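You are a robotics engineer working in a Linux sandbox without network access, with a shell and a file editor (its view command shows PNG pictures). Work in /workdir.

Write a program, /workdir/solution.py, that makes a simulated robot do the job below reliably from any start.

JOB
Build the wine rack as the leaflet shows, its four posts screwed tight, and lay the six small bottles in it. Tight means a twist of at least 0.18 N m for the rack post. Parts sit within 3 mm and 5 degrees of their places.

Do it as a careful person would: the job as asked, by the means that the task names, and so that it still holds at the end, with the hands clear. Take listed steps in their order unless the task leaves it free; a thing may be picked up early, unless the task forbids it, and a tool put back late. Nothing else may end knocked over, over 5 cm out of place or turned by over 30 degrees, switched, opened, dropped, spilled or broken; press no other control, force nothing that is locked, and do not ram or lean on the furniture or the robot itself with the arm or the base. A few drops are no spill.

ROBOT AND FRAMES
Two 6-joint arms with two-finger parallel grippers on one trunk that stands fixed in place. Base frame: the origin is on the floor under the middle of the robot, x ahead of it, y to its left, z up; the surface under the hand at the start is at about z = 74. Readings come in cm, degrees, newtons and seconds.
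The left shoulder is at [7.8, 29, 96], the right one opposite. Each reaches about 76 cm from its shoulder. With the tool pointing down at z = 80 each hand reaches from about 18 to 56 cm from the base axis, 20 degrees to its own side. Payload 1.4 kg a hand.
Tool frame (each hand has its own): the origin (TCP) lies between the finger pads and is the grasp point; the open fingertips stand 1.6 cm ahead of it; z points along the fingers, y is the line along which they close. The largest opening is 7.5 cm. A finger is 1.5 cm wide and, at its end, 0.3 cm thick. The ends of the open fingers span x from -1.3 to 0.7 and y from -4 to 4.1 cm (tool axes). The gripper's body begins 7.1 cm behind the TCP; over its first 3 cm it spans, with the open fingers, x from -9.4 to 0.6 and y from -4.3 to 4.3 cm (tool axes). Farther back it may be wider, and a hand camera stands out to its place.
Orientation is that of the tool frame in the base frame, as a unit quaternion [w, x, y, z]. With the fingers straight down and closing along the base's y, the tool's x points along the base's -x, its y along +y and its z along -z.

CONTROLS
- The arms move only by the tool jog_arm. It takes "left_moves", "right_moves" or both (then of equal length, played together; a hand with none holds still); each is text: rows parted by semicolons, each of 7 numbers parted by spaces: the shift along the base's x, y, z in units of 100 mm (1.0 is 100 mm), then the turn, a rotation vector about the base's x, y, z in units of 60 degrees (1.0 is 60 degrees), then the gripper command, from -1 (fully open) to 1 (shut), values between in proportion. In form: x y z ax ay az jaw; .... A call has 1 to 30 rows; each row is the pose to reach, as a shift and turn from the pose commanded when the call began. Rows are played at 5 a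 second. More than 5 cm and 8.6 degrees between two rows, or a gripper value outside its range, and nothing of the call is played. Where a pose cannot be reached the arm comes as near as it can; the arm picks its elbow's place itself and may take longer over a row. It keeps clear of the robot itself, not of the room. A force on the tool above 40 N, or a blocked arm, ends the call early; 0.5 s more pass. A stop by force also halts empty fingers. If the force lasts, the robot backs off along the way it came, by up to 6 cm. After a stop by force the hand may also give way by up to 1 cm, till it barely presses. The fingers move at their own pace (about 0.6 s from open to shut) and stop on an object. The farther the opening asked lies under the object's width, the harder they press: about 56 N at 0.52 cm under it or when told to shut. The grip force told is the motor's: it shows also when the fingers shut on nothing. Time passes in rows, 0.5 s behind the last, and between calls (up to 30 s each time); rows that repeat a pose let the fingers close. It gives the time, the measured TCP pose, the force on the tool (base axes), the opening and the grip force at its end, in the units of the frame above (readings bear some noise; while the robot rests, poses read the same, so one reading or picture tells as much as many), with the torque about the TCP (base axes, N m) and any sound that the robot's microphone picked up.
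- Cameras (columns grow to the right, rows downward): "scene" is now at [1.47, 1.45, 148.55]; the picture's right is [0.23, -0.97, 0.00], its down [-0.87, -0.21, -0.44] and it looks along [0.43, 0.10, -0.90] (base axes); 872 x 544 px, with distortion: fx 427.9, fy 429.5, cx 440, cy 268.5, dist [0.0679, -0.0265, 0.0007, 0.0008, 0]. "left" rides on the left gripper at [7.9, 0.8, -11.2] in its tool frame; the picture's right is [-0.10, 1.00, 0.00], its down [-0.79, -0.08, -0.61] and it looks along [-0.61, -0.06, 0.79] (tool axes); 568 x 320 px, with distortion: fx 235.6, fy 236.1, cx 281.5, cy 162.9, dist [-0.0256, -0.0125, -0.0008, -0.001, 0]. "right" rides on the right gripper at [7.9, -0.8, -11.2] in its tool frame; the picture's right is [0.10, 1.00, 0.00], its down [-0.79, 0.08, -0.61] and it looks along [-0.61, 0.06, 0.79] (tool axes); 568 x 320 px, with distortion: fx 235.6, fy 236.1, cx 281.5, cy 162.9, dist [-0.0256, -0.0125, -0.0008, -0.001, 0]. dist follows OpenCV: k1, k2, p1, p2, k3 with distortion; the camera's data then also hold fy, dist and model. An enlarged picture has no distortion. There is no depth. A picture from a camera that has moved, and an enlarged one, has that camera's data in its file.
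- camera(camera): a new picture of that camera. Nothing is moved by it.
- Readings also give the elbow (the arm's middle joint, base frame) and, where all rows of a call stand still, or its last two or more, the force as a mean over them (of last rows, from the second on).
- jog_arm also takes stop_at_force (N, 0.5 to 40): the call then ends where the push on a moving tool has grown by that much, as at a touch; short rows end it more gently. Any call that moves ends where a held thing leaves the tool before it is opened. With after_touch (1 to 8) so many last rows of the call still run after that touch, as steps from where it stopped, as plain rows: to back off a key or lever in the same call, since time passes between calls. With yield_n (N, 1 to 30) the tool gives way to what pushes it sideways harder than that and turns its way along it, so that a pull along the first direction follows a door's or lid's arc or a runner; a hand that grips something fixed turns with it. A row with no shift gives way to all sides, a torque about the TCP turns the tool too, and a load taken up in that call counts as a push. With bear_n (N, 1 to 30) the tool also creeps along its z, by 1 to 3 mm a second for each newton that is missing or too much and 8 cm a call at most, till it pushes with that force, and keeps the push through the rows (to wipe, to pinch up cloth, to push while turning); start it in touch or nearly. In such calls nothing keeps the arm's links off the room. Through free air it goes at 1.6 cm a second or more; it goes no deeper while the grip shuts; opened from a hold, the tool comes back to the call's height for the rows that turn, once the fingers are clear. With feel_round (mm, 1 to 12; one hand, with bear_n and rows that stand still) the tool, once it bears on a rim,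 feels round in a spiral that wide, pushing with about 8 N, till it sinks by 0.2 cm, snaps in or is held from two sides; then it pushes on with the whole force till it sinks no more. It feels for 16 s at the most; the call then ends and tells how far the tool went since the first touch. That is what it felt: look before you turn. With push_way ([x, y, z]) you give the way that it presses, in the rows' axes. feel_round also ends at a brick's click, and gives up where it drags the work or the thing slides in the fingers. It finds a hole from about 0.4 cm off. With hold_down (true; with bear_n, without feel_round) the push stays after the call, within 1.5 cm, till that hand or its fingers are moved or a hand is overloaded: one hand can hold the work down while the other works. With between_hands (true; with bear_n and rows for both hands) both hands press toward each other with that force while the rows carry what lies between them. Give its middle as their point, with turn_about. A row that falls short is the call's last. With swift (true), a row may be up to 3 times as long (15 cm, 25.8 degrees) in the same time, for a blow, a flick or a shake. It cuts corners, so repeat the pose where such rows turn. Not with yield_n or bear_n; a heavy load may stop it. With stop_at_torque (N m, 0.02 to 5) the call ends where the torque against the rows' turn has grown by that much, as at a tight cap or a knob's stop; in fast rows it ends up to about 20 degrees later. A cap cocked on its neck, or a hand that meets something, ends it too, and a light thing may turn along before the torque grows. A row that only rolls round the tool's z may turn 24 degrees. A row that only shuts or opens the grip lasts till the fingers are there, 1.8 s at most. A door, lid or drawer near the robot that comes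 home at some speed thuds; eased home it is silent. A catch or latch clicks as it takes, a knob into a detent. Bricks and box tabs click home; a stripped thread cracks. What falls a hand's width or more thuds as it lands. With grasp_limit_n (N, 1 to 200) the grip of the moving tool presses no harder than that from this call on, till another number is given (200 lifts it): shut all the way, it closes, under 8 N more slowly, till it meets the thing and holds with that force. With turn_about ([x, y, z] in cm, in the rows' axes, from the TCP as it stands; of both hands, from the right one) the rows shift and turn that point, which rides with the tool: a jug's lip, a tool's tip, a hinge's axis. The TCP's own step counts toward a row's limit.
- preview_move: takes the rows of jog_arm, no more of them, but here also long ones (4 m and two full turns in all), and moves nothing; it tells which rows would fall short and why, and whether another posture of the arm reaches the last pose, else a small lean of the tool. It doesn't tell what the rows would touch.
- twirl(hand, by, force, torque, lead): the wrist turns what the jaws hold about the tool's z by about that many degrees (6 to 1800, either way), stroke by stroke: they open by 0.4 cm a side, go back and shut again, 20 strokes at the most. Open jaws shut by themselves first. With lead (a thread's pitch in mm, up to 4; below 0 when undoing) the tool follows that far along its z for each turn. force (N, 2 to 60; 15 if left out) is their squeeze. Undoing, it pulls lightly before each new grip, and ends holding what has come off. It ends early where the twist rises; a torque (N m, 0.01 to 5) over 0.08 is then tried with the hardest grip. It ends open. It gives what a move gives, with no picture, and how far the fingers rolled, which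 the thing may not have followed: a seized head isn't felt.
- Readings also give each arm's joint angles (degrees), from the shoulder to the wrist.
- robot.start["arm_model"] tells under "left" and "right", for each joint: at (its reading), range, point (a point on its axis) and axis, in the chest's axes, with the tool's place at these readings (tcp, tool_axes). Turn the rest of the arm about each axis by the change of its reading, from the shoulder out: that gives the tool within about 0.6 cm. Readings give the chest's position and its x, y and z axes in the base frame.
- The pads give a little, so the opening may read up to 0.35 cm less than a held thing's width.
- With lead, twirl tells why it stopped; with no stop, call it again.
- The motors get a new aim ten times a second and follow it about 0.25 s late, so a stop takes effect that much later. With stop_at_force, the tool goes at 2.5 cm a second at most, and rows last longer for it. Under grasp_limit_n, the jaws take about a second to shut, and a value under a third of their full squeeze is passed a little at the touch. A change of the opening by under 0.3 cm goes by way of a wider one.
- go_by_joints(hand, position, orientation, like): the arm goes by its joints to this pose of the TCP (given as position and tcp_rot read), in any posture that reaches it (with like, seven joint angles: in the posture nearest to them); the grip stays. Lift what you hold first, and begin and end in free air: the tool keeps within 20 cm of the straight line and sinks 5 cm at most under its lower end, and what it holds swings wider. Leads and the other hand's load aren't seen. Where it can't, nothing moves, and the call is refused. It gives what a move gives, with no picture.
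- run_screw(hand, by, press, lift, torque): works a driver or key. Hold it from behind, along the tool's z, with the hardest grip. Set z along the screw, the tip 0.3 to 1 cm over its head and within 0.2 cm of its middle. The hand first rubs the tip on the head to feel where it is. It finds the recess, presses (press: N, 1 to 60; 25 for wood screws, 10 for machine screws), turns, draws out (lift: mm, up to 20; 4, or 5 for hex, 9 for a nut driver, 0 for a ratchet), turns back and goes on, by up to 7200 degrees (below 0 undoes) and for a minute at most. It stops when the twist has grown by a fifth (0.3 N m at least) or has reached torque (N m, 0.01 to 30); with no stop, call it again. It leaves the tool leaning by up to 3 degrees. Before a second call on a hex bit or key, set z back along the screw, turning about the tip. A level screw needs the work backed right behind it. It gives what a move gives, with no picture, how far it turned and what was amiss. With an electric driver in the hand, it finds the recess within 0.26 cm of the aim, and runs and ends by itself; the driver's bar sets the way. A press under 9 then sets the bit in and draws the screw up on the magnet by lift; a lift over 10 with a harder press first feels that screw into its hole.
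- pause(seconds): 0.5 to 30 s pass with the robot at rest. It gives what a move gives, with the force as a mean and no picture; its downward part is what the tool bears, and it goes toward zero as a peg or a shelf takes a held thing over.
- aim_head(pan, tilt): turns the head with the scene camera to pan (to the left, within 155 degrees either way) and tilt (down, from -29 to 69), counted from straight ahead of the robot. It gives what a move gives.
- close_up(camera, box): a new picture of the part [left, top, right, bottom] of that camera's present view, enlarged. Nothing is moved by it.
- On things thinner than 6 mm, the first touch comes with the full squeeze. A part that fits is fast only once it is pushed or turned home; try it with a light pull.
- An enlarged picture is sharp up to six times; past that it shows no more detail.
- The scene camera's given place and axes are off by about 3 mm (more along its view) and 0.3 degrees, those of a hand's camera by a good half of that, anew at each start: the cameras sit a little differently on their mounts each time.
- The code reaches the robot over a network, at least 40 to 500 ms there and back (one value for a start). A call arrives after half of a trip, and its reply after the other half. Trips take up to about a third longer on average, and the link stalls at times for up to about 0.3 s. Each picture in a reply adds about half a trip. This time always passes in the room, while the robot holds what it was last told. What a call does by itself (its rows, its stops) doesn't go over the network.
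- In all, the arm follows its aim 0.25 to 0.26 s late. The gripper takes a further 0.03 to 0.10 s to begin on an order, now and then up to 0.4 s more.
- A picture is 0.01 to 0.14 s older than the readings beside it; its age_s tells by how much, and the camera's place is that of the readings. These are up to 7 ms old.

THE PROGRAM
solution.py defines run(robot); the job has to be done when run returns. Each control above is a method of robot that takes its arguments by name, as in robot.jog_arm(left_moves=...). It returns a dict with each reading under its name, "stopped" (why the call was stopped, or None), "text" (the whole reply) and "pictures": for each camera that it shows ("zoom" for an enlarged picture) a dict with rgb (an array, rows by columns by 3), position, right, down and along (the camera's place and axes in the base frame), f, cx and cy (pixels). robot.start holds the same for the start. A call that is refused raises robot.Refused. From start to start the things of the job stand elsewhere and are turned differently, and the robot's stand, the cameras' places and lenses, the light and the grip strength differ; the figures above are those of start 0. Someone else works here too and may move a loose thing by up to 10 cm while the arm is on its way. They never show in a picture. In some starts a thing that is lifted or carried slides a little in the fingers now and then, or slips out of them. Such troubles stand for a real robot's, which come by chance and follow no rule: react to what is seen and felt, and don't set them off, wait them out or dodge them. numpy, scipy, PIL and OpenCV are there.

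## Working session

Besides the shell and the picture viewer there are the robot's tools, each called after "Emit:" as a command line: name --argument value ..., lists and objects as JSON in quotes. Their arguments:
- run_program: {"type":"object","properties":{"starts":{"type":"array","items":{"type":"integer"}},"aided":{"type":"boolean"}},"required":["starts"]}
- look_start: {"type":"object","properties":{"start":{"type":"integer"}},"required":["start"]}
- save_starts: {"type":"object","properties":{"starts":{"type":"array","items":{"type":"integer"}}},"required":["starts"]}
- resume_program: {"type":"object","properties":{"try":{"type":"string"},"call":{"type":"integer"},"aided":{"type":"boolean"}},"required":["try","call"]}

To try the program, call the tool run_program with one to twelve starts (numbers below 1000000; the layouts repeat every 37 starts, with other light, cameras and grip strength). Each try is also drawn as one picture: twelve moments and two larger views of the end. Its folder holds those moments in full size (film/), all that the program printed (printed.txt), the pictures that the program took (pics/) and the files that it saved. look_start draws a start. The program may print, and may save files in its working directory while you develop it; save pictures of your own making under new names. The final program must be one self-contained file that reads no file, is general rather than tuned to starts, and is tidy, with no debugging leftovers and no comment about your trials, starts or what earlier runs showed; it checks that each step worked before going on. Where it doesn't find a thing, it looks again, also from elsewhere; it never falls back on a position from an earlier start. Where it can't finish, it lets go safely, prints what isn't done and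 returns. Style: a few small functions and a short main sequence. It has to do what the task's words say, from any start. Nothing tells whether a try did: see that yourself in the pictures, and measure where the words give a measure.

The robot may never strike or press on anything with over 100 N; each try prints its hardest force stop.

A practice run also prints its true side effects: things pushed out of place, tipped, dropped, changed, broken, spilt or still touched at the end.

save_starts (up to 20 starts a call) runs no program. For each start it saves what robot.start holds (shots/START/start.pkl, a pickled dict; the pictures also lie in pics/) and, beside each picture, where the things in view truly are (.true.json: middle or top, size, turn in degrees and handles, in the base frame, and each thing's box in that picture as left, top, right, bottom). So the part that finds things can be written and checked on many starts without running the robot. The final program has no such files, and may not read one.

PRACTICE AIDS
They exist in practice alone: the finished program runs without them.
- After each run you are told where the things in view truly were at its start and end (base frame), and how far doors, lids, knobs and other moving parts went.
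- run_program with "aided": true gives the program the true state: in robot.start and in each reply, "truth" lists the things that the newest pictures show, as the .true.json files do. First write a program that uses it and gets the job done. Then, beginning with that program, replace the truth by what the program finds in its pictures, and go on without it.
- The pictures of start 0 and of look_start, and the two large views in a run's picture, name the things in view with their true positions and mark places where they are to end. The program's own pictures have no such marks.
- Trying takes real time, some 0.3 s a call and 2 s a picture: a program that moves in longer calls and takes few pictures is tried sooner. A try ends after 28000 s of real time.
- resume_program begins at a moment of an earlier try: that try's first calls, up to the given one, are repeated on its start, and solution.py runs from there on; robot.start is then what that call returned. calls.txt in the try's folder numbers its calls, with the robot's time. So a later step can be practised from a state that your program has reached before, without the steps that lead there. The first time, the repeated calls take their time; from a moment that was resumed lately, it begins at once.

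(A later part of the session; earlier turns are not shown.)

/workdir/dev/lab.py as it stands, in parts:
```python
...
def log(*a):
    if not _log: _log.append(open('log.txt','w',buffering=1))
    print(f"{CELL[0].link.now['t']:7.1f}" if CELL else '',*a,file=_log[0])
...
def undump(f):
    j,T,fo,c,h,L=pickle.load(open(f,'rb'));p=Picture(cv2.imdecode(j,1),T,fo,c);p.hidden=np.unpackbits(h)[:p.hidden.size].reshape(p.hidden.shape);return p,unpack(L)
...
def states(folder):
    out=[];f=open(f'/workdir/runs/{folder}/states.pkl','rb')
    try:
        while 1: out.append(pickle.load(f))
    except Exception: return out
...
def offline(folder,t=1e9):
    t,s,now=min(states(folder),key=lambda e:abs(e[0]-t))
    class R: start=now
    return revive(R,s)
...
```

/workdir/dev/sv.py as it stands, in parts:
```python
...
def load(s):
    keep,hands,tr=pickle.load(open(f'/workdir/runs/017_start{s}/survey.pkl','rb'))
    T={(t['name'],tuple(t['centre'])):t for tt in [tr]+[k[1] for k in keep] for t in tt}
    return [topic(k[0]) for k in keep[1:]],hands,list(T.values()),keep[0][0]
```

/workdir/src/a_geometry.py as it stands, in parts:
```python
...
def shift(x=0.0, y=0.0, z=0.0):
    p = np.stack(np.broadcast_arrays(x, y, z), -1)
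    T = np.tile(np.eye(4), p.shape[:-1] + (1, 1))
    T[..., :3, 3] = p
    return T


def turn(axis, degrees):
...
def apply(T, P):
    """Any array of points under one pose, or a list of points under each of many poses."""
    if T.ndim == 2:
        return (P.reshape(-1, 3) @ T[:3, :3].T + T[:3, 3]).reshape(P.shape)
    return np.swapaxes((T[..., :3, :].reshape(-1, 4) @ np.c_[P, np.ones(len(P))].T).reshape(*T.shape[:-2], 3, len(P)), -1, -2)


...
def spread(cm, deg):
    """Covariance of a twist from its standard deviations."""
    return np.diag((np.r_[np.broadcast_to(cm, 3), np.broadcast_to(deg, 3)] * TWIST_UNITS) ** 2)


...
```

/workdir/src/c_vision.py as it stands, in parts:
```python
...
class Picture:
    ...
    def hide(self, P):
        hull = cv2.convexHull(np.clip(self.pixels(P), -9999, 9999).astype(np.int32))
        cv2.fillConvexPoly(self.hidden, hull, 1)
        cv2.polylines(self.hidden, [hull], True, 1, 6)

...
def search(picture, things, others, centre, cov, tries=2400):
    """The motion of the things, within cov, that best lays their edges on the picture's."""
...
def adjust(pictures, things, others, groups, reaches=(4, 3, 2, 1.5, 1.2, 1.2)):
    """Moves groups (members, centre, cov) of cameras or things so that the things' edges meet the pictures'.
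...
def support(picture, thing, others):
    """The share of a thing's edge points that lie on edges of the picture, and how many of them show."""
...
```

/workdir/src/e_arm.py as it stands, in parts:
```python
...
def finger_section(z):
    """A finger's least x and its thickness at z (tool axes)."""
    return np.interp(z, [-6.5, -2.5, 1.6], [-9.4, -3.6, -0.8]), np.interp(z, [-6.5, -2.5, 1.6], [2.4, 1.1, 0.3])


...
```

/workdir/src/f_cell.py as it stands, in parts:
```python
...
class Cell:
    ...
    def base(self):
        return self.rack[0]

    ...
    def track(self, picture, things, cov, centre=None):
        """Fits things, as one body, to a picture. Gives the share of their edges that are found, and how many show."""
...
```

```bash
cd /workdir; cat dev/stub.py dev/lab.py dev/hooks.py dev/sum.sh dev/lg.sh dev/bot.sh dev/show.py; grep -h ENDVIEW runs/022_*/log.txt | cut -c1-600
```

```text
import sys;sys.path.insert(0,'/workdir/dev')
import lab,time,traceback
def run(robot):
    t0=time.time()
    try: lab.run(robot)
    except Exception: print(traceback.format_exc());lab.log(traceback.format_exc())
    lab.keep();print(round(time.time()-t0),'s real',round(time.process_time()),'s cpu')
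"""development support: the library plus logging, picture dumps and snapshots (none of it goes into the final program)"""
import os
for _k in ('OMP_NUM_THREADS','OPENBLAS_NUM_THREADS'): os.environ[_k]='1'
import glob,pickle,time,copy,traceback,sys
for _f in sorted(glob.glob('/workdir/src/[a-z]_*.py')): exec(compile(open(_f).read(),_f,'exec'))
cv2.setNumThreads(0)
np.set_printoptions(precision=2,suppress=True,linewidth=200)
KINDS={'slate base':BASE,'cross tie':TIE,'rack post':POST,'small merlot bottle':BOTTLE,'neck rail':NECK_RAIL,'bottle rail':BOTTLE_RAIL}
ALLKINDS={k.name:k for k in ALL_KINDS}
CELL=[];_log=[]
def log(*a):
    if not _log: _log.append(open('log.txt','w',buffering=1))
    print(f"{CELL[0].link.now['t']:7.1f}" if CELL else '',*a,file=_log[0])
def from_truth(truth):
    return [Thing(KINDS[t['name']],shift(*t['centre'][:2],t['foot_top_z'][0])@turn('z',t['yaw'])) for t in truth if t['tilt']<45]
def overlay(pic,things,k=1.5):
    im=cv2.resize(pic.rgb[...,::-1],None,fx=k,fy=k,interpolation=cv2.INTER_CUBIC)
    for c in cv2.findContours(pic.hidden,cv2.RETR_LIST,cv2.CHAIN_APPROX_NONE)[0]: cv2.polylines(im,[(c*k).astype(np.int32)],True,(255,128,0),1)
    for t in things:
        for p in (pic.project(t.T,*t.edges(pic.eye,things))[1]+.5)*k-.5: cv2.circle(im,tuple(np.round(p*8).astype(int)),7,(0,255,0),-1,cv2.LINE_AA,3)
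    return im
def pack(things): return [(t.kind.name,t.T) for t in things]
def unpack(L): return [Thing(ALLKINDS[k],T) for k,T in L]
_n=[0]
def dump(pic,things,tag):
    """stores the picture and the model for later drawing (show.py)"""
    _n[0]+=1;os.makedirs('d',exist_ok=True)
    pickle.dump((cv2.imencode('.jpg',pic.rgb,[1,95])[1],pic.T,pic.f,pic.centre,np.packbits(pic.hidden),pack(things)),open(f'd/{_n[0]:03d}_{tag}.pkl','wb'));return _n[0]
def undump(f):
    j,T,fo,c,h,L=pickle.load(open(f,'rb'));p=Picture(cv2.imdecode(j,1),T,fo,c);p.hidden=np.unpackbits(h)[:p.hidden.size].reshape(p.hidden.shape);return p,unpack(L)
def tw(A,B): return between(A,B)/TWIST_UNITS
def nm(t): return f'{t.kind.name}({t.middle[0]:.0f},{t.middle[1]:.0f},{t.middle[2]:.1f})' if t else 'table'
def snapshot(c):
    ix=lambda t:c.things.index(t) if t in c.things else None
    return copy.deepcopy(dict(things=pack(c.things),rack=[ix(t) for t in c.rack],slack=[ix(t) for t in c.slack],head_fix=c.head_fix,head=c.head and (c.head.T,c.head.f,c.head.centre),lens=c.lens,
        arms=[{**{k:v for k,v in a.__dict__.items() if k not in('link','held')},'held':ix(a.held)} for a in c.arms]))
def revive(robot,s):
    class R: start={**robot.start,'pictures':{'scene':{'dist':s['lens']}}}
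    c=Cell(R);c.link.robot=robot;c.things=unpack(s['things']);c.rack=[c.things[i] for i in s['rack']];c.slack=[c.things[i] for i in s.get('slack',[])];c.head_fix=s['head_fix'];c.head=Picture(np.zeros((544,872,3),np.uint8),*s['head'])
    for a,d in zip(c.arms,s['arms']): a.__dict__.update(copy.deepcopy(d));a.held=None if d['held'] is None else c.things[d['held']]
    return c
def states(folder):
    out=[];f=open(f'/workdir/runs/{folder}/states.pkl','rb')
    try:
        while 1: out.append(pickle.load(f))
    except Exception: return out
def restore(robot,folder):
    t,s,now=min(states(folder),key=lambda e:abs(e[0]-robot.start['t']));print('restored',t,robot.start['t']);return revive(robot,s)
def offline(folder,t=1e9):
    t,s,now=min(states(folder),key=lambda e:abs(e[0]-t))
    class R: start=now
    return revive(R,s)
def keep():
    c=CELL[0];pickle.dump((c.link.now['t'],snapshot(c),{k:v for k,v in c.link.now.items() if k not in('pictures','arm_model','text')}),open('states.pkl','ab'))
_call=Link.__call__;NCALL=[0]
def _logged(self,control,**kw):
    keep();NCALL[0]+=1
    r=_call(self,control,**kw)
    odd=[l for l in r['text'].split('\n') if l and not l.startswith(('t:','left_','right_','chest','head','truth')) and 'joints allow' not in l]
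    if odd and control not in('close_up','camera'): log('   >>',NCALL[0],control,odd)
    return r
Link.__call__=_logged
_init=Cell.__init__
def _made(self,robot): _init(self,robot);CELL[:]=[self]
Cell.__init__=_made
def wrap(owner,name):
    def deco(f):
        old=owner[name] if isinstance(owner,dict) else getattr(owner,name)
        new=lambda *a,**k:f(old,*a,**k)
        owner.__setitem__(name,new) if isinstance(owner,dict) else setattr(owner,name,new)
    return deco
G=globals()
@wrap(Cell,'look')
def _(old,c,arm,*a,**k):
    T=arm.T;p,ok=old(c,arm,*a,**k);s=np.array([support(p,t,c.things) for t in c.things if t is not arm.held and norm(t.middle-T[:3,3])<45]).reshape(-1,2)
    log(' look',arm.name[0],dump(p,c.things,'look'),'ok' if ok else 'FAILED','moved',tw(T,arm.T),'off',arm.offset,arm.errors[12:],f'sup {s[:,0]@s[:,1]/max(1,s[:,1].sum()):.2f} {s[:,1].sum():.0f}');return p,ok
@wrap(Cell,'track')
def _(old,c,p,things,*a,**k):
    T=things[0].T;r=old(c,p,things,*a,**k);log('  track',dump(p,c.things,'track'),nm(things[0]),len(things),tw(T,things[0].T),f'{r[0]:.2f} {r[1]:.0f}');return r
@wrap(G,'find')
def _(old,p,known,kinds,*a):
    n=len(known);t=time.process_time();old(p,known,kinds,*a)
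    if kinds: log(' find',dump(p,known,'find'),f'{time.process_time()-t:.1f}s',[f'{nm(t)} {support(p,t,known)[0]:.2f}' for t in known[n:]],'lacking',[k.name for k in ALL_KINDS if sum(t.kind is k for t in known)<k.count])
@wrap(Arm,'follow')
def _(old,arm,path,*a,**k):
    old(arm,path,*a,**k);T=shift(*arm.errors[12:])@forward(arm.side,path[-1]);log('   move',arm.name[0],len(path),arm.T[:3,3],'err',tw(T,arm.T),'dq',arm.q-path[-1],'sag',arm.sag,'lag',arm.lag)
@wrap(Arm,'resync')
def _(old,arm): log('   resync',arm.name,arm.aim-arm.reading);old(arm)
if os.path.exists('/workdir/dev/hooks.py'): exec(compile(open('/workdir/dev/hooks.py').read(),'hooks','exec'))
def callers():
    f=sys._getframe(1);L=[]
    while f and len(L)<7: L.append(f.f_code.co_name);f=f.f_back
    return L
def truth_of(c,t):
    L=[r for r in c.link.now.get('truth',[]) if KINDS.get(r['name']) is t.kind]
    if not L: return ''
    r=min(L,key=lambda r:norm(t.middle-r['centre']));return f"true-model {np.array(r['centre'])-t.middle} yaw {r['yaw']} tilt {r['tilt']}"
def sname(s): return f"{s.arm.name[0]} {nm(s.thing)} g{[g is s.grasp for g in GRASPS[s.thing.kind]].index(True)} cost {s.cost:.1f} -> {s.goal[:3,3]} {'FINAL' if s.final else ''} {[nm(b) for b in s.blockers]}"
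@wrap(G,'pick')
def _(old,c,s):
    log('PICK',f'call {NCALL[0]}',sname(s),truth_of(c,s.thing));old(c,s);log(' picked',s.arm.width,'grip',tw(inv(s.grasp.G),s.arm.grip))
@wrap(G,'perform')
def _(old,c,s):
    if s.blockers: log('BLOCKED',sname(s))
    old(c,s)
@wrap(G,'shut')
def _(old,arm,g,f):
    try: old(arm,g,f)
    finally: log('  shut',arm.width)
@wrap(G,'survey')
def _(old,c): log('SURVEY',f'call {NCALL[0]}');old(c)
@wrap(G,'work')
def _(old,c):
    try: old(c)
    except ValueError: log('CRASH',traceback.format_exc());raise
@wrap(G,'tighten')
def _(old,c,arm,post,g):
    try: old(c,arm,post,g)
    finally: log('FINISH',nm(post),truth_of(c,post),'| base',truth_of(c,c.base))
@wrap(G,'refine')
def _(old,p,t,*a,**k):
    T=t.T;r=old(p,t,*a,**k)
    if 'tighten' in callers()[:4]: log(' post seen',tw(T,t.T),r)
    return r
@wrap(Fitting,'hover')
def _(old,f,*a):
    n=NCALL[0];old(f,*a);log(' hover',NCALL[0]-n,f.miss.ravel())
@wrap(G,'drag_base')
def _(old,c):
    log('DRAG',f'call {NCALL[0]}',c.base.middle,heading(c.base.T[:3,0]).round(1),truth_of(c,c.base));old(c)
@wrap(G,'weed')
def _(old,c,p):
    r=old(c,p)
    if r: log(' WEEDED',[nm(t) for t in r])
    return r
@wrap(Fitting,'watch')
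def _(old,f,*a):
    old(f,*a);log(' watch miss',f.miss.ravel(),truth_of(f.cell,f.thing),'| base',truth_of(f.cell,f.cell.base))
@wrap(Fitting,'finish')
def _(old,f):
    try: old(f)
    finally: log('FINISH',nm(f.thing),'miss',f.miss.ravel(),truth_of(f.cell,f.thing),'| base',truth_of(f.cell,f.cell.base))
@wrap(Arm,'wiggle')
def _(old,arm,T,size,*a):
    old(arm,T,size,*a);log('  wiggle',size,tw(T,arm.T),CELL[0].link.now[arm.name+'_contact_force'])
@wrap(Arm,'play')
def _(old,arm,aims,*a,**k):
    q=arm.q;r=old(arm,aims,*a,**k)
    if 'stop_at_torque' in k or len(aims)==3 and 'withstands' in callers():
        log('  stroke' if k else '  trial',(r or '')[11:50],'J6',q[5].round(1),arm.q[5].round(1),'z',arm.T[2,3].round(2),'w',arm.width,arm.torque,CELL[0].link.now[arm.name+'_contact_force'],truth_of(CELL[0],CELL[0].slack[0])[-20:].replace('yaw','Y'))
    return r
_tinit=Trouble.__init__
def _t(self,*a): Exception.__init__(self,*a);log('TROUBLE',f'call {NCALL[0]}',*a)
Trouble.__init__=_t
@wrap(G,'clear_away')
def _(old,c):
    old(c)
    p=c.close_up(c.rack,20);log('ENDVIEW',dump(p,c.things,'end'),c.track(p,c.rack,sliding(.5,1.5)),[f"{t.kind.name[:6]} %.2f %.2f"%refine(p,Thing(t.kind,t.T),[o for o in c.things if o is not t],spread(.3,[.5,.5,2])) for t in c.rack[1:]])
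#!/bin/bash
# sum.sh run start : one line for each carry
grep -E "PICK|DRAG|wiggle|watch|hover|FINISH|TROUBLE|CRASH|WEEDED|stroke|trial" /workdir/runs/$1_start$2/log.txt | sed -E 's/\[ +/[/g; s/ +\]/]/g; s/  +/ /g' | awk '
/PICK/{printf "\n%d c%s %s %s %s %s: ", $1,$4,$5,$6,$7,$8; h=0} /DRAG/{printf "\n%d DRAG ",$1} /wiggle/{printf "w "; h=1} /hover/{printf "h%s ",$3; h=1}
/watch/{ if(h) printf "(%.2f %.2f %.1f|%.2f %.1f) ", substr($4,2),$5,$6,$8,$9; if ($6<1.9 && h) h=1; else h=0} /FINISH/{printf "FIN "} /WEEDED/{printf "WEEDED "} /CRASH/{printf "CRASH "} / stroke /{printf ($3=="J6")?"s":"S"} 
/TROUBLE/{$1=$2=$3="";printf "\n   TR%s ",substr($0,1,90)}' | sed -E 's/0\././g' | cut -c1-${W:-400}; echo
#!/bin/bash
# lg.sh run start from to [pattern to drop]
awk -v a=$3 -v b=$4 '$1+0>=a && $1+0<=b' /workdir/runs/$1_start$2/log.txt | grep -Ev "${5:-^$}" | sed -E 's/ sag .*//; s/\[ +/[/g; s/ +\]/]/g; s/  +/ /g; s/ off \[.*\] sup/ sup/; s/yaw [-0-9.]+ tilt/tilt/g' | cut -c1-${W:-190}
#!/bin/bash
# bot.sh run start kind: each watch and finish of one kind: estimated miss, and true-model relative to the base's
python3 - "$@" <<'P'
import sys,re,numpy as np
np.set_printoptions(precision=2,suppress=True)
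run,start,kind=sys.argv[1:4];on=False
def arr(s): return np.array(s.split(),float)
def f(a): return ' '.join(f'{v:.2f}'.replace('0.','.') for v in a)
for l in open(f'/workdir/runs/{run}_start{start}/log.txt'):
    if 'PICK' in l:
        on=f' {kind}(' in l and 'FINAL' in l
        if on: print('\n'+' '.join(l.split()[:1]+l.split()[3:7]),end=': ')
    elif on and ('watch' in l or 'FINISH' in l):
        a=[arr(x) for x in re.findall(r'\[([-0-9. e]+)\]',l)]
        if len(a)==3 and (a[0][2]<1 or 'FINISH' in l): print('FIN' if 'FINISH' in l else '',f'({f(a[0][:3])}|{f(a[0][5:])} T {f(a[1]-a[2])})',end='')
    elif on and 'TROUBLE' in l: print(' TR',' '.join(l.split()[4:9]),end='')
print()
P
"""show.py run n n ... : overlays of dumped pictures into t.png"""
import sys,os;os.chdir('/workdir/dev')
from lab import *
ims=[];run=None
for a in sys.argv[1:]:
    if not a.isdigit(): run=glob.glob('/workdir/runs/'+a.replace(':','_start'))[0];continue
    p,th=undump(glob.glob(f'{run}/d/{int(a):03d}_*')[0]);w=int(os.environ.get('W',780));im=overlay(p,th if not os.environ.get('RAW') else [],w/p.size[0])
    cv2.putText(im,f'{run[14:]} {a}',(6,18),0,.55,(0,255,255),2);ims.append(im)
n=max(1,1600//w);h=max(i.shape[0] for i in ims);ims=[cv2.copyMakeBorder(i,0,h-i.shape[0],0,w-i.shape[1],0) for i in ims]
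n=min(n,len(ims));ims+=[0*ims[0]]*(-len(ims)%n)
cv2.imwrite('t.png',np.vstack([np.hstack(ims[i:i+n]) for i in range(0,len(ims),n)]))
  944.0 ENDVIEW 382 (np.float64(0.7888762769580022), np.float64(881.0)) ['bottle 0.92 0.90', 'neck r 0.97 0.83', 'post 0.96 1.00', 'post 0.99 1.00', 'post 0.94 1.00']
 1170.8 ENDVIEW 346 (np.float64(0.7734994337485843), np.float64(883.0)) ['bottle 0.98 0.82', 'neck r 0.97 0.90', 'post 0.85 1.00', 'post 1.00 1.00', 'post 0.94 1.00']
 2309.0 ENDVIEW 713 (np.float64(0.7546138072453862), np.float64(1463.0)) ['bottle 0.65 0.26', 'neck r 0.90 0.59', 'post 0.79 0.31', 'post 0.98 0.61', 'post 0.93 0.33', 'post 0.93 0.62', 'bottle 0.78 0.42', 'bottle 0.90 0.40', 'bottle 0.77 0.46', 'bottle 0.89 0.33', 'neck r 0.93 0.60', 'cross  0.88 1.00', 'cross  0.92 1.00', 'bottle 0.82 1.00', 'bottle 0.80 1.00', 'bottle 0.76 1.00']
 1303.4 ENDVIEW 546 (np.float64(0.7649043869516311), np.float64(889.0)) ['bottle 1.00 0.82', 'neck r 0.89 0.91', 'post 0.97 1.00', 'post 0.99 1.00', 'post 0.90 1.00']
 1826.2 ENDVIEW 589 (np.float64(0.8046448087431693), np.float64(1464.0)) ['bottle 0.75 0.24', 'neck r 0.86 0.61', 'post 0.96 0.61', 'post 0.93 0.61', 'post 0.80 0.39', 'post 0.80 0.39', 'bottle 0.88 0.45', 'bottle 0.82 0.41', 'bottle 0.84 0.46', 'bottle 0.94 0.31', 'neck r 0.97 0.64', 'cross  0.98 1.00', 'cross  0.96 0.97', 'bottle 0.68 1.00', 'bottle 0.78 1.00', 'bottle 0.79 1.00']
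 1159.8 ENDVIEW 448 (np.float64(0.9104308390022676), np.float64(882.0)) ['bottle 0.97 0.89', 'neck r 0.96 0.83', 'post 1.00 1.00', 'post 0.91 1.00', 'post 1.00 1.00']
 2281.4 ENDVIEW 681 (np.float64(0.69377990430622), np.float64(1463.0)) ['bottle 0.67 0.24', 'neck r 0.95 0.61', 'post 0.86 0.39', 'post 0.85 0.61', 'post 0.96 0.61', 'post 0.71 0.39', 'bottle 0.93 0.45', 'bottle 0.85 0.43', 'bottle 0.86 0.46', 'bottle 0.84 0.32', 'neck r 0.95 0.64', 'cross  0.97 0.94', 'cross  0.90 0.97', 'bottle 0.78 1.00', 'bottle 0.75 1.00', 'bottle 0.78 1.00']
 1673.9 ENDVIEW 472 (np.float64(0.7723905723905724), np.float64(1485.0)) ['bottle 0.75 0.26', 'neck r 0.94 0.62', 'post 0.95 0.62', 'post 0.85 0.37', 'post 0.98 0.62', 'post 0.89 0.41', 'bottle 0.95 0.39', 'bottle 0.80 0.46', 'bottle 0.86 0.45', 'bottle 0.88 0.31', 'neck r 0.96 0.64', 'cross  0.99 1.00', 'cross  0.97 1.00', 'bottle 0.82 1.00', 'bottle 0.81 1.00', 'bottle 0.88 1.00']
 3792.0 ENDVIEW 1082 (np.float64(0.9057377049180327), np.float64(244.0)) []
 2773.2 ENDVIEW 871 (np.float64(0.7367360644728005), np.float64(1489.0)) ['bottle 0.62 0.27', 'neck r 0.88 0.63', 'post 1.00 0.62', 'post 0.96 0.62', 'post 0.88 0.37', 'post 0.88 0.36', 'bottle 0.85 0.49', 'bottle 0.82 0.47', 'bottle 0.88 0.42', 'bottle 0.89 0.32', 'neck r 0.95 0.64', 'cross  0.94 1.00', 'cross  0.94 1.00', 'bottle 0.84 1.00', 'bottle 0.76 1.00', 'bottle 0.84 1.00']
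 2176.0 ENDVIEW 633 (np.float64(0.8042291950886766), np.float64(1466.0)) ['bottle 0.67 0.24', 'neck r 0.90 0.62', 'post 0.91 0.62', 'post 0.86 0.39', 'post 0.93 0.61', 'post 0.81 0.40', 'bottle 0.81 0.45', 'bottle 0.84 0.46', 'bottle 0.78 0.43', 'bottle 0.89 0.29', 'neck r 0.97 0.62', 'cross  0.99 1.00', 'cross  0.92 1.00', 'bottle 0.86 1.00', 'bottle 0.85 1.00', 'bottle 0.72 1.00']
 1797.4 ENDVIEW 491 (np.float64(0.8212100611828688), np.float64(1471.0)) ['bottle 0.75 0.23', 'neck r 0.93 0.63', 'post 0.98 0.62', 'post 0.98 0.61', 'post 0.83 0.32', 'post 0.94 0.36', 'bottle 0.89 0.46', 'bottle 0.97 0.41', 'bottle 0.93 0.42', 'bottle 0.92 0.32', 'neck r 0.96 0.63', 'cross  0.98 1.00', 'cross  0.92 1.00', 'bottle 0.85 1.00', 'bottle 0.82 1.00', 'bottle 0.90 1.00']
```

```bash
cd /workdir; cat solution.py; echo ------; cat dev/t23.py; echo -----; cat dev/t17.py; ls runs; ls runs/023*; cat dev/t21.py
```

```text
import sys;sys.path.insert(0,'/workdir/dev')
import lab,traceback
from lab import *
def run(robot):
    c=restore(robot,'022_start63');arm=[a for a in c.arms if a.held][0];post=arm.held
    slot=min([shift(x,y,SLAB+TAB) for x,y,_ in STUDS],key=lambda s:norm((c.base.T@s)[:2,3]-post.middle[:2]))
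    place=slot@turn('z',heading((inv(c.base.T)@post.T)[:3,0]));f=Fitting(c,arm,place)
    def zoom():
        p=c.link.picture(arm.name,(200,70,370,260)) ;p.T=arm.T@inv(forward(arm.side,arm.reading))@p.T
        h=c.close_up([post],6);log('ZOOM',dump(p,c.things,'zoom'),dump(h,c.things,'head'),p.size,p.f,h.size,h.f)
    try:
        for off in [(0,0),(.3,0),(0,.3),(-.3,0),(0,-.3),(.3,.3),(-.3,-.3),(0,0)]:
            f.aside=shift(*off);f.hover(1.4,.12);zoom()
            arm.glide(f.tool(.8),.5,free=False);f.watch(2);z=arm.T[2,3];t=c.link.now['t'];m0=f.miss[0]
            r=c.link('jog_arm',**{f'{arm.name}_moves':arm.rows([arm.aim]*3)},bear_n=8,feel_round=5,push_way=[0,0,-1])
            odd=[l for l in r['text'].split('\n') if l and not l.startswith(('t:','left_','right_','chest','head','truth')) and 'joints allow' not in l]
            arm.carry();z1=arm.T[2,3];t1=c.link.now['t'];arm.resync();f.watch(2)
            print(off,m0,f'dz {z1-z:.2f} {arm.T[2,3]-z:.2f} in {t1-t:.1f}s',f.miss[0],truth_of(c,post)[11:],truth_of(c,c.base)[11:],odd)
            zoom();arm.withdraw(shift(z=2.5)@arm.T)
    except Exception: print(traceback.format_exc())
    keep()
------
from lab import *
S=states('023_start63');import re
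Z=[(float(l.split()[0]),int(l.split()[2]),int(l.split()[3])) for l in open('/workdir/runs/023_start63/log.txt') if 'ZOOM' in l]
for t,z,h in Z[:10]:
    p,th=undump(glob.glob(f'/workdir/runs/023_start63/d/{z:03d}_*')[0]);c=offline('023_start63',t);arm=[a for a in c.arms if a.held][0];c.things=th
    post=min([x for x in th if x.kind is POST],key=lambda x:norm(x.middle-arm.T[:3,3]));T0=post.T;ray=unit(post.middle-p.eye);out=[]
    for way in (-1,1):
        for ends in ((1.7,-2.5),(-2.5,-7.1)):
            p.hide(apply(arm.T,np.array([(x,way*(arm.width/2+y),z) for z in ends for back,thick in [finger_section(z)] for x in (.7,back) for y in (0,thick)])))
    for d in (-.8,0,.8):
        post.T=shift(*ray*d)@T0;axes=np.kron(np.eye(2),arm.T[:3,:3])
        s=c.track(p,[post],axes@spread([.6,.25,.6],[.7,5,.7])@axes.T,arm.T[:3,3]);e=apply(post.T,np.zeros(3))-T0[:3,3]
        out.append(f'{e@ray:+.2f} {tw(T0,post.T)[3:]} {s[0]:.2f}/{s[1]:.0f}')
    print(t,*out,sep=' | ')
-----
# error of the held thing's estimate at each watch, in the tool's axes
from lab import *
import re
kind=ALLKINDS[sys.argv[2]]
for f in sorted(glob.glob(f'/workdir/runs/{sys.argv[1]}_*')):
    f=os.path.basename(f);S=states(f);last=None;rows=[]
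    def flush():
        if rows:
            r=np.array(rows);print(f[9:],f'{r[0,0]:.0f}',len(r),'err(tool) med',np.median(r[:,1:4],0),'first',r[0,1:4],'last',r[-1,1:4],'true grip first',r[0,4:7],'range',np.ptp(r[:,4:7],axis=0))
        rows.clear()
    for k,(t,s,now) in enumerate(S[:-1]):
        held=[(i,a) for i,a in enumerate(s['arms']) if a['held'] is not None and s['things'][a['held']][0]==kind.name]
        if not held: flush();continue
        if now['t']-S[k-1][0]>0.9 or not s['rack']: continue
        i,a=held[0];th=Thing(kind,s['things'][a['held']][1]);base=Thing(BASE,s['things'][s['rack'][0]][1])
        if norm((th.middle-base.middle)[:2])>16 or th.middle[2]>95: continue
        L=[r for r in now['truth'] if KINDS[r['name']] is kind and norm(th.middle-r['centre'])<2];B=[r for r in now['truth'] if r['name']=='slate base']
        if not L or not B: continue
        e=np.array(L[0]['centre'])-th.middle-(np.array(B[0]['centre'])-base.middle);T=th.T@inv(a['grip'])
        rows.append(np.r_[t,T[:3,:3].T@e,apply(inv(T),th.middle+e)])
    flush()
002_start1
004_start1
005_start1
006_start5
007_start5
008_start5
009_start5
009_start6
010_start6
011_start5
012_start5
013_start5
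014_start5
015_start5
016_start5
017_start0
017_start13
017_start14
017_start2
017_start25
017_start26
017_start28
017_start3
017_start31
017_start4
017_start7
017_start9
018_start0
018_start1
018_start12
018_start13
018_start14
018_start25
018_start26
018_start28
018_start3
018_start31
018_start6
018_start9
019_start0
019_start12
019_start5
019_start9
020_start0
020_start5
021_start0
021_start1
021_start13
021_start14
021_start26
021_start3
021_start5
021_start9
022_start37
022_start38
022_start39
022_start40
022_start41
022_start44
022_start46
022_start50
022_start51
022_start62
022_start63
022_start68
023_start63
calls.txt
d
film
film.png
log.txt
pics
printed.txt
solution.py
states.pkl
from lab import *
c=offline('022_start40');post=c.loose([POST])[0];print(post.T,[nm(t) for t in c.loose() if t.dist(post.middle,20)<20])
for top in (88.5,86.2):
    c.fixed[0]=block('trunk',(40,90,30),shift(-3.5,0,top-30))
    for h,back in ((4.5,.7),(6,.7),(8.6,.7)):
        for tilt in (30,40,50,60,70,80,90,105,125):
            for roll in (0,180):
                g=Grasp(round_grasp(h,tilt,roll,back),2.5 if h<7 else .8,0)
                r=[judge(c,arm,post,post.T,g) for arm in c.arms];v=[x[0].min() for x in r]
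                if min(v)<30: print(top,h,tilt,roll,np.round(v,1),[nm(b) for b in r[np.argmin(v)][1][r[np.argmin(v)][0].argmin()]])
```

View /workdir/start0/pics/000_scene.png

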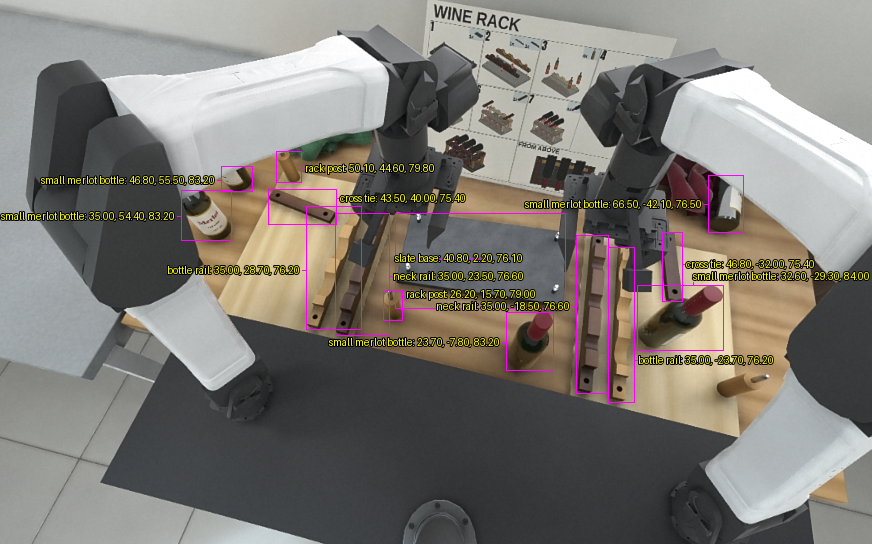

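```bash
cd /workdir; grep ZOOM runs/023_start63/log.txt | head -4; python3 - <<'P'
import json;d=json.load(open('/workdir/start0/pics/000_left.json'));print(d)
P
z=$(grep ZOOM runs/023_start63/log.txt | head -1 | awk '{print $3, $4, $3-1, $3-2}'); python3 dev/show.py 023:63 $z
```

```text
  274.2 ZOOM 4 5 [568 319] 392.6 [872 545] 2055.1
  295.9 ZOOM 12 13 [568 319] 392.6 [872 545] 2056.4
  305.0 ZOOM 17 18 [568 319] 392.6 [872 545] 2055.1
  323.2 ZOOM 25 26 [568 319] 392.6 [872 545] 2054.6
{'position': [22.23, 15.37, 107.05], 'right': [0.1149, 0.9933, 0.0078], 'down': [0.7753, -0.0945, 0.6245], 'along': [0.621, -0.0657, -0.781], 'f': 235.6, 'cx': 281.5, 'cy': 162.9, 'fy': 236.1, 'dist': [-0.0256, -0.0125, -0.0008, -0.001, 0], 'model': 'radial', 'age_s': 0.033}
```

View /workdir/dev/t.png

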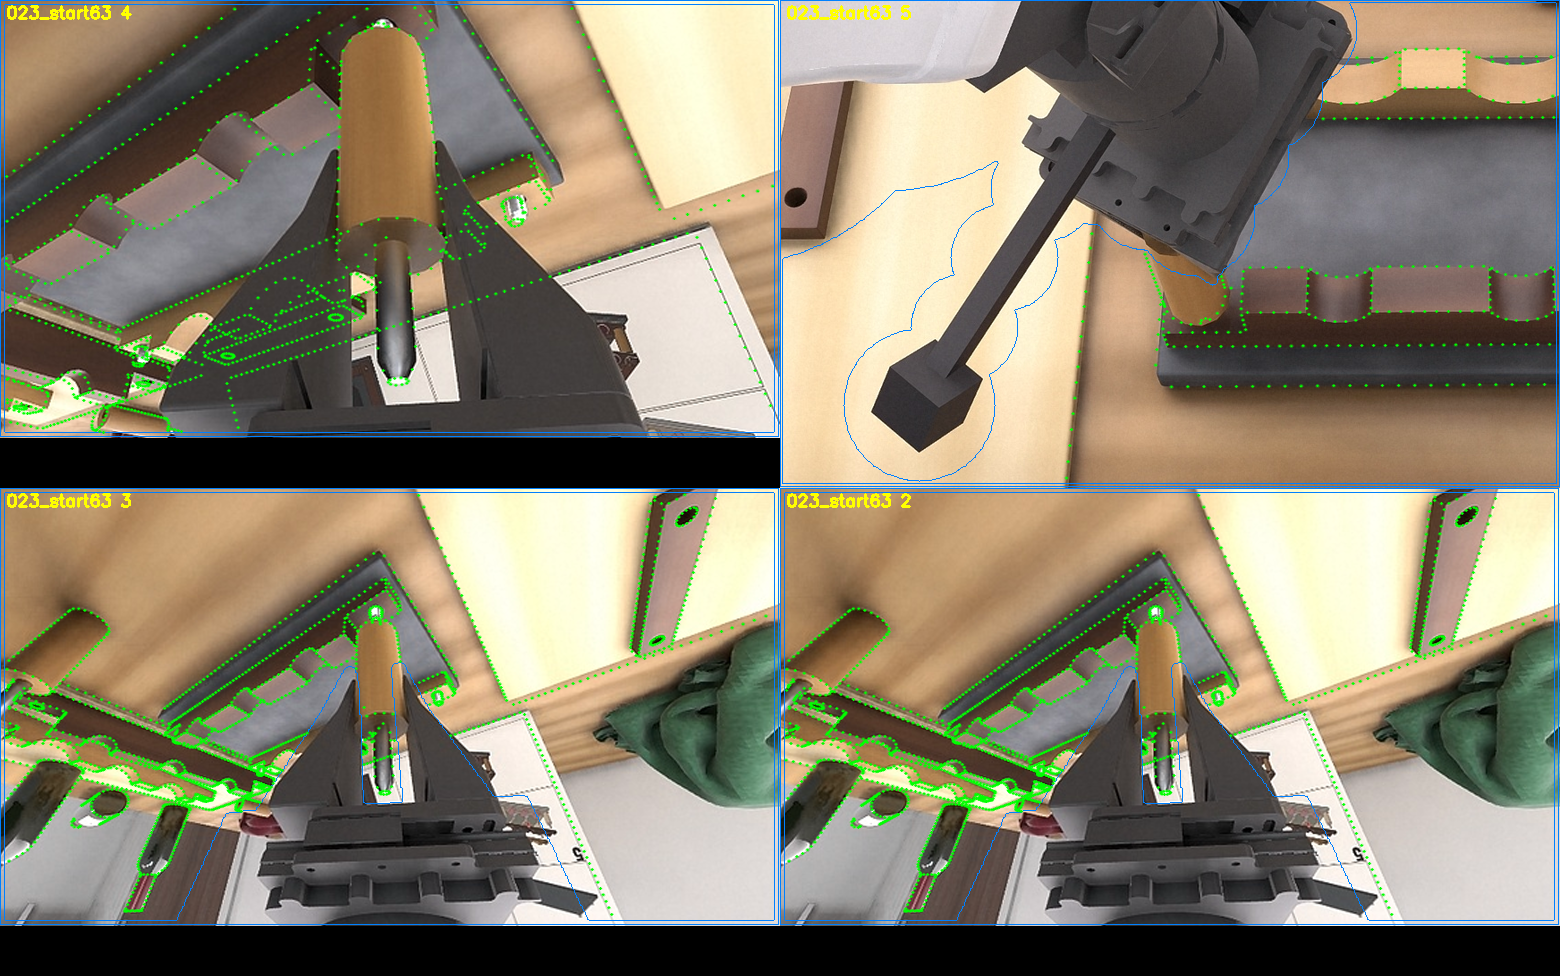

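```bash
cd /workdir/dev; cat > t24.py <<'P'
from lab import *
R='023_start63';S=states(R)
Z=[(float(l.split()[0]),int(l.split()[2]),int(l.split()[3])) for l in open(f'/workdir/runs/{R}/log.txt') if 'ZOOM' in l]
def ud(n): return undump(glob.glob(f'/workdir/runs/{R}/d/{n:03d}_*')[0])
for k,(t,z,h) in enumerate(Z):
    p,th=ud(z);hp,_=ud(h);c=offline(R,t);arm=[a for a in c.arms if a.held][0];post=arm.held;T0=post.T
    now=c.link.now
    if k==0: print([r for r in now['truth'] if r['name']=='rack post'][0])
    tr=min([r for r in now['truth'] if r['name']=='rack post'],key=lambda r:norm(post.middle-r['centre']));tb=[r for r in now['truth'] if r['name']=='slate base'][0]
    def err():
        near=apply(c.base.T,STUDS)[np.argmin(norm(apply(c.base.T,STUDS)-post.middle,axis=1))]
        B=shift(*tb['centre'][:2],74)@turn('z',tb['yaw']);tn=apply(B,STUDS)[np.argmin(norm(apply(B,STUDS)-post.middle,axis=1))]
        return (np.array(tr['centre'])-tn)-(post.middle-near)
    def tilt(): return np.degrees(np.arccos(post.T[2,2]))
    for way in (-1,1):
        for ends in ((1.7,-2.5),(-2.5,-7.1)):
            p.hide(apply(arm.T,np.array([(x,way*(arm.width/2+y),z) for z in ends for back,thick in [finger_section(z)] for x in (.7,back) for y in (0,thick)])))
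    out=[f'{t:.0f} tilt {tr["tilt"]} whole {err()} {tilt():.1f}']
    axes=np.kron(np.eye(2),arm.T[:3,:3])
    s=c.track(p,[post],axes@spread([.6,.25,.6],[.7,5,.7])@axes.T,arm.T[:3,3]);out.append(f'zoom {err()} {tilt():.1f}')
    tc=arm.T[:3,3]
    adjust([p],c.rack+[post],c.things,[([p,post],tc,spread(.2,.4)),([post],tc,axes@spread([.3,.15,.3],[.7,2,.7])@axes.T)]);out.append(f'+rack {err()} {tilt():.1f}')
    hp.T=inv(search(hp,c.rack,c.things,c.base.middle,spread([.3,.3,.1],[.05,.05,.3])))@hp.T
    adjust([p,hp],c.rack+[post],c.things,[([hp],hp.eye,spread(.05,.2)),([p,post],tc,spread(.2,.4)),([post],tc,axes@spread([.3,.15,.3],[.7,2,.7])@axes.T)]);out.append(f'+head {err()} {tilt():.1f} {support(hp,post,c.things)[0]:.2f}')
    print(*out,sep=' | ')
P
python3 t24.py
```

```text
{'name': 'rack post', 'centre': [50.2, 48.7, 75.3], 'size': [2.6, 2.6, 10.1], 'yaw': -3.0, 'tilt': 90, 'foot_top_z': [73.7, 76.8]}
274 tilt 0 whole [-0.04 -0.09  0.12] 0.2 | zoom [ 0.01 -0.12  0.1 ] 0.5 | +rack [ 0.09  0.02 -0.02] 0.6 | +head [-0.04  0.13  0.09] 0.2 1.00
296 tilt 0 whole [0.05 0.11 0.02] 0.2 | zoom [ 0.07 -0.04 -0.06] 0.4 | +rack [ 0.11 -0.05 -0.06] 0.4 | +head [-0.1   0.09  0.1 ] 1.1 0.96
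305 tilt 1 whole [-0.01 -0.04  0.09] 0.2 | zoom [ 0.01 -0.05  0.07] 0.7 | +rack [ 0.01 -0.12 -0.03] 1.1 | +head [-0.16  0.02  0.11] 0.5 0.96
323 tilt 0 whole [ 0.02 -0.22 -0.05] 3.7 | zoom [ 0.02 -0.06 -0.03] 0.2 | +rack [-0.   -0.04 -0.04] 0.2 | +head [-0.07  0.02  0.02] 0.1 1.00
332 tilt 0 whole [ 0.06 -0.03  0.18] 0.3 | zoom [ 0.13 -0.09  0.1 ] 0.4 | +rack [0.14 0.01 0.03] 0.4 | +head [0.09 0.07 0.07] 0.6 0.90
354 tilt 3 whole [0.29 0.26 0.04] 2.1 | zoom [ 0.23  0.   -0.08] 2.9 | +rack [ 0.24 -0.02 -0.06] 3.0 | +head [ 0.2   0.02 -0.03] 3.0 0.92
363 tilt 1 whole [ 0.12 -0.01  0.06] 0.2 | zoom [ 0.14 -0.1  -0.01] 1.0 | +rack [ 0.2  -0.02 -0.03] 1.1 | +head [0.15 0.01 0.01] 1.1 1.00
384 tilt 2 whole [0.21 0.23 0.01] 2.3 | zoom [ 0.17  0.02 -0.01] 2.4 | +rack [ 0.18 -0.01  0.04] 2.5 | +head [ 0.17 -0.    0.05] 2.4 0.92
393 tilt 0 whole [ 0.17 -0.    0.07] 0.2 | zoom [ 0.11 -0.06  0.06] 0.5 | +rack [0.24 0.02 0.  ] 0.6 | +head [0.18 0.08 0.05] 0.6 0.75
415 tilt 2 whole [0.34 0.22 0.01] 2.1 | zoom [ 0.16  0.02 -0.02] 2.3 | +rack [ 0.16 -0.    0.03] 2.3 | +head [0.13 0.02 0.06] 2.4 1.00
424 tilt 0 whole [ 0.13 -0.09  0.06] 0.2 | zoom [ 0.14 -0.13  0.06] 0.4 | +rack [ 0.2  -0.04  0.05] 0.5 | +head [ 0.17 -0.01  0.07] 0.7 1.00
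445 tilt 2 whole [ 0.34  0.24 -0.02] 1.6 | zoom [ 0.26  0.06 -0.08] 2.2 | +rack [ 0.24  0.04 -0.03] 2.1 | +head [ 0.22  0.07 -0.01] 2.2 1.00
459 tilt 1 whole [0.28 0.12 0.06] 0.2 | zoom [0.27 0.08 0.07] 0.6 | +rack [0.24 0.03 0.03] 0.7 | +head [0.2  0.05 0.06] 0.9 0.78
480 tilt 2 whole [0.18 0.05 0.02] 1.7 | zoom [ 0.21 -0.02 -0.02] 1.9 | +rack [ 0.22 -0.    0.04] 1.9 | +head [0.2  0.01 0.06] 2.0 1.00
489 tilt 1 whole [ 0.16 -0.02  0.08] 0.2 | zoom [ 0.18 -0.13  0.03] 0.6 | +rack [ 0.24  0.01 -0.01] 0.8 | +head [0.2  0.04 0.03] 0.8 1.00
512 tilt 0 whole [0.11 0.21 0.05] 0.2 | zoom [ 0.16 -0.   -0.06] 0.3 | +rack [ 0.12 -0.03 -0.01] 0.3 | +head [0.07 0.   0.01] 0.3 1.00
```

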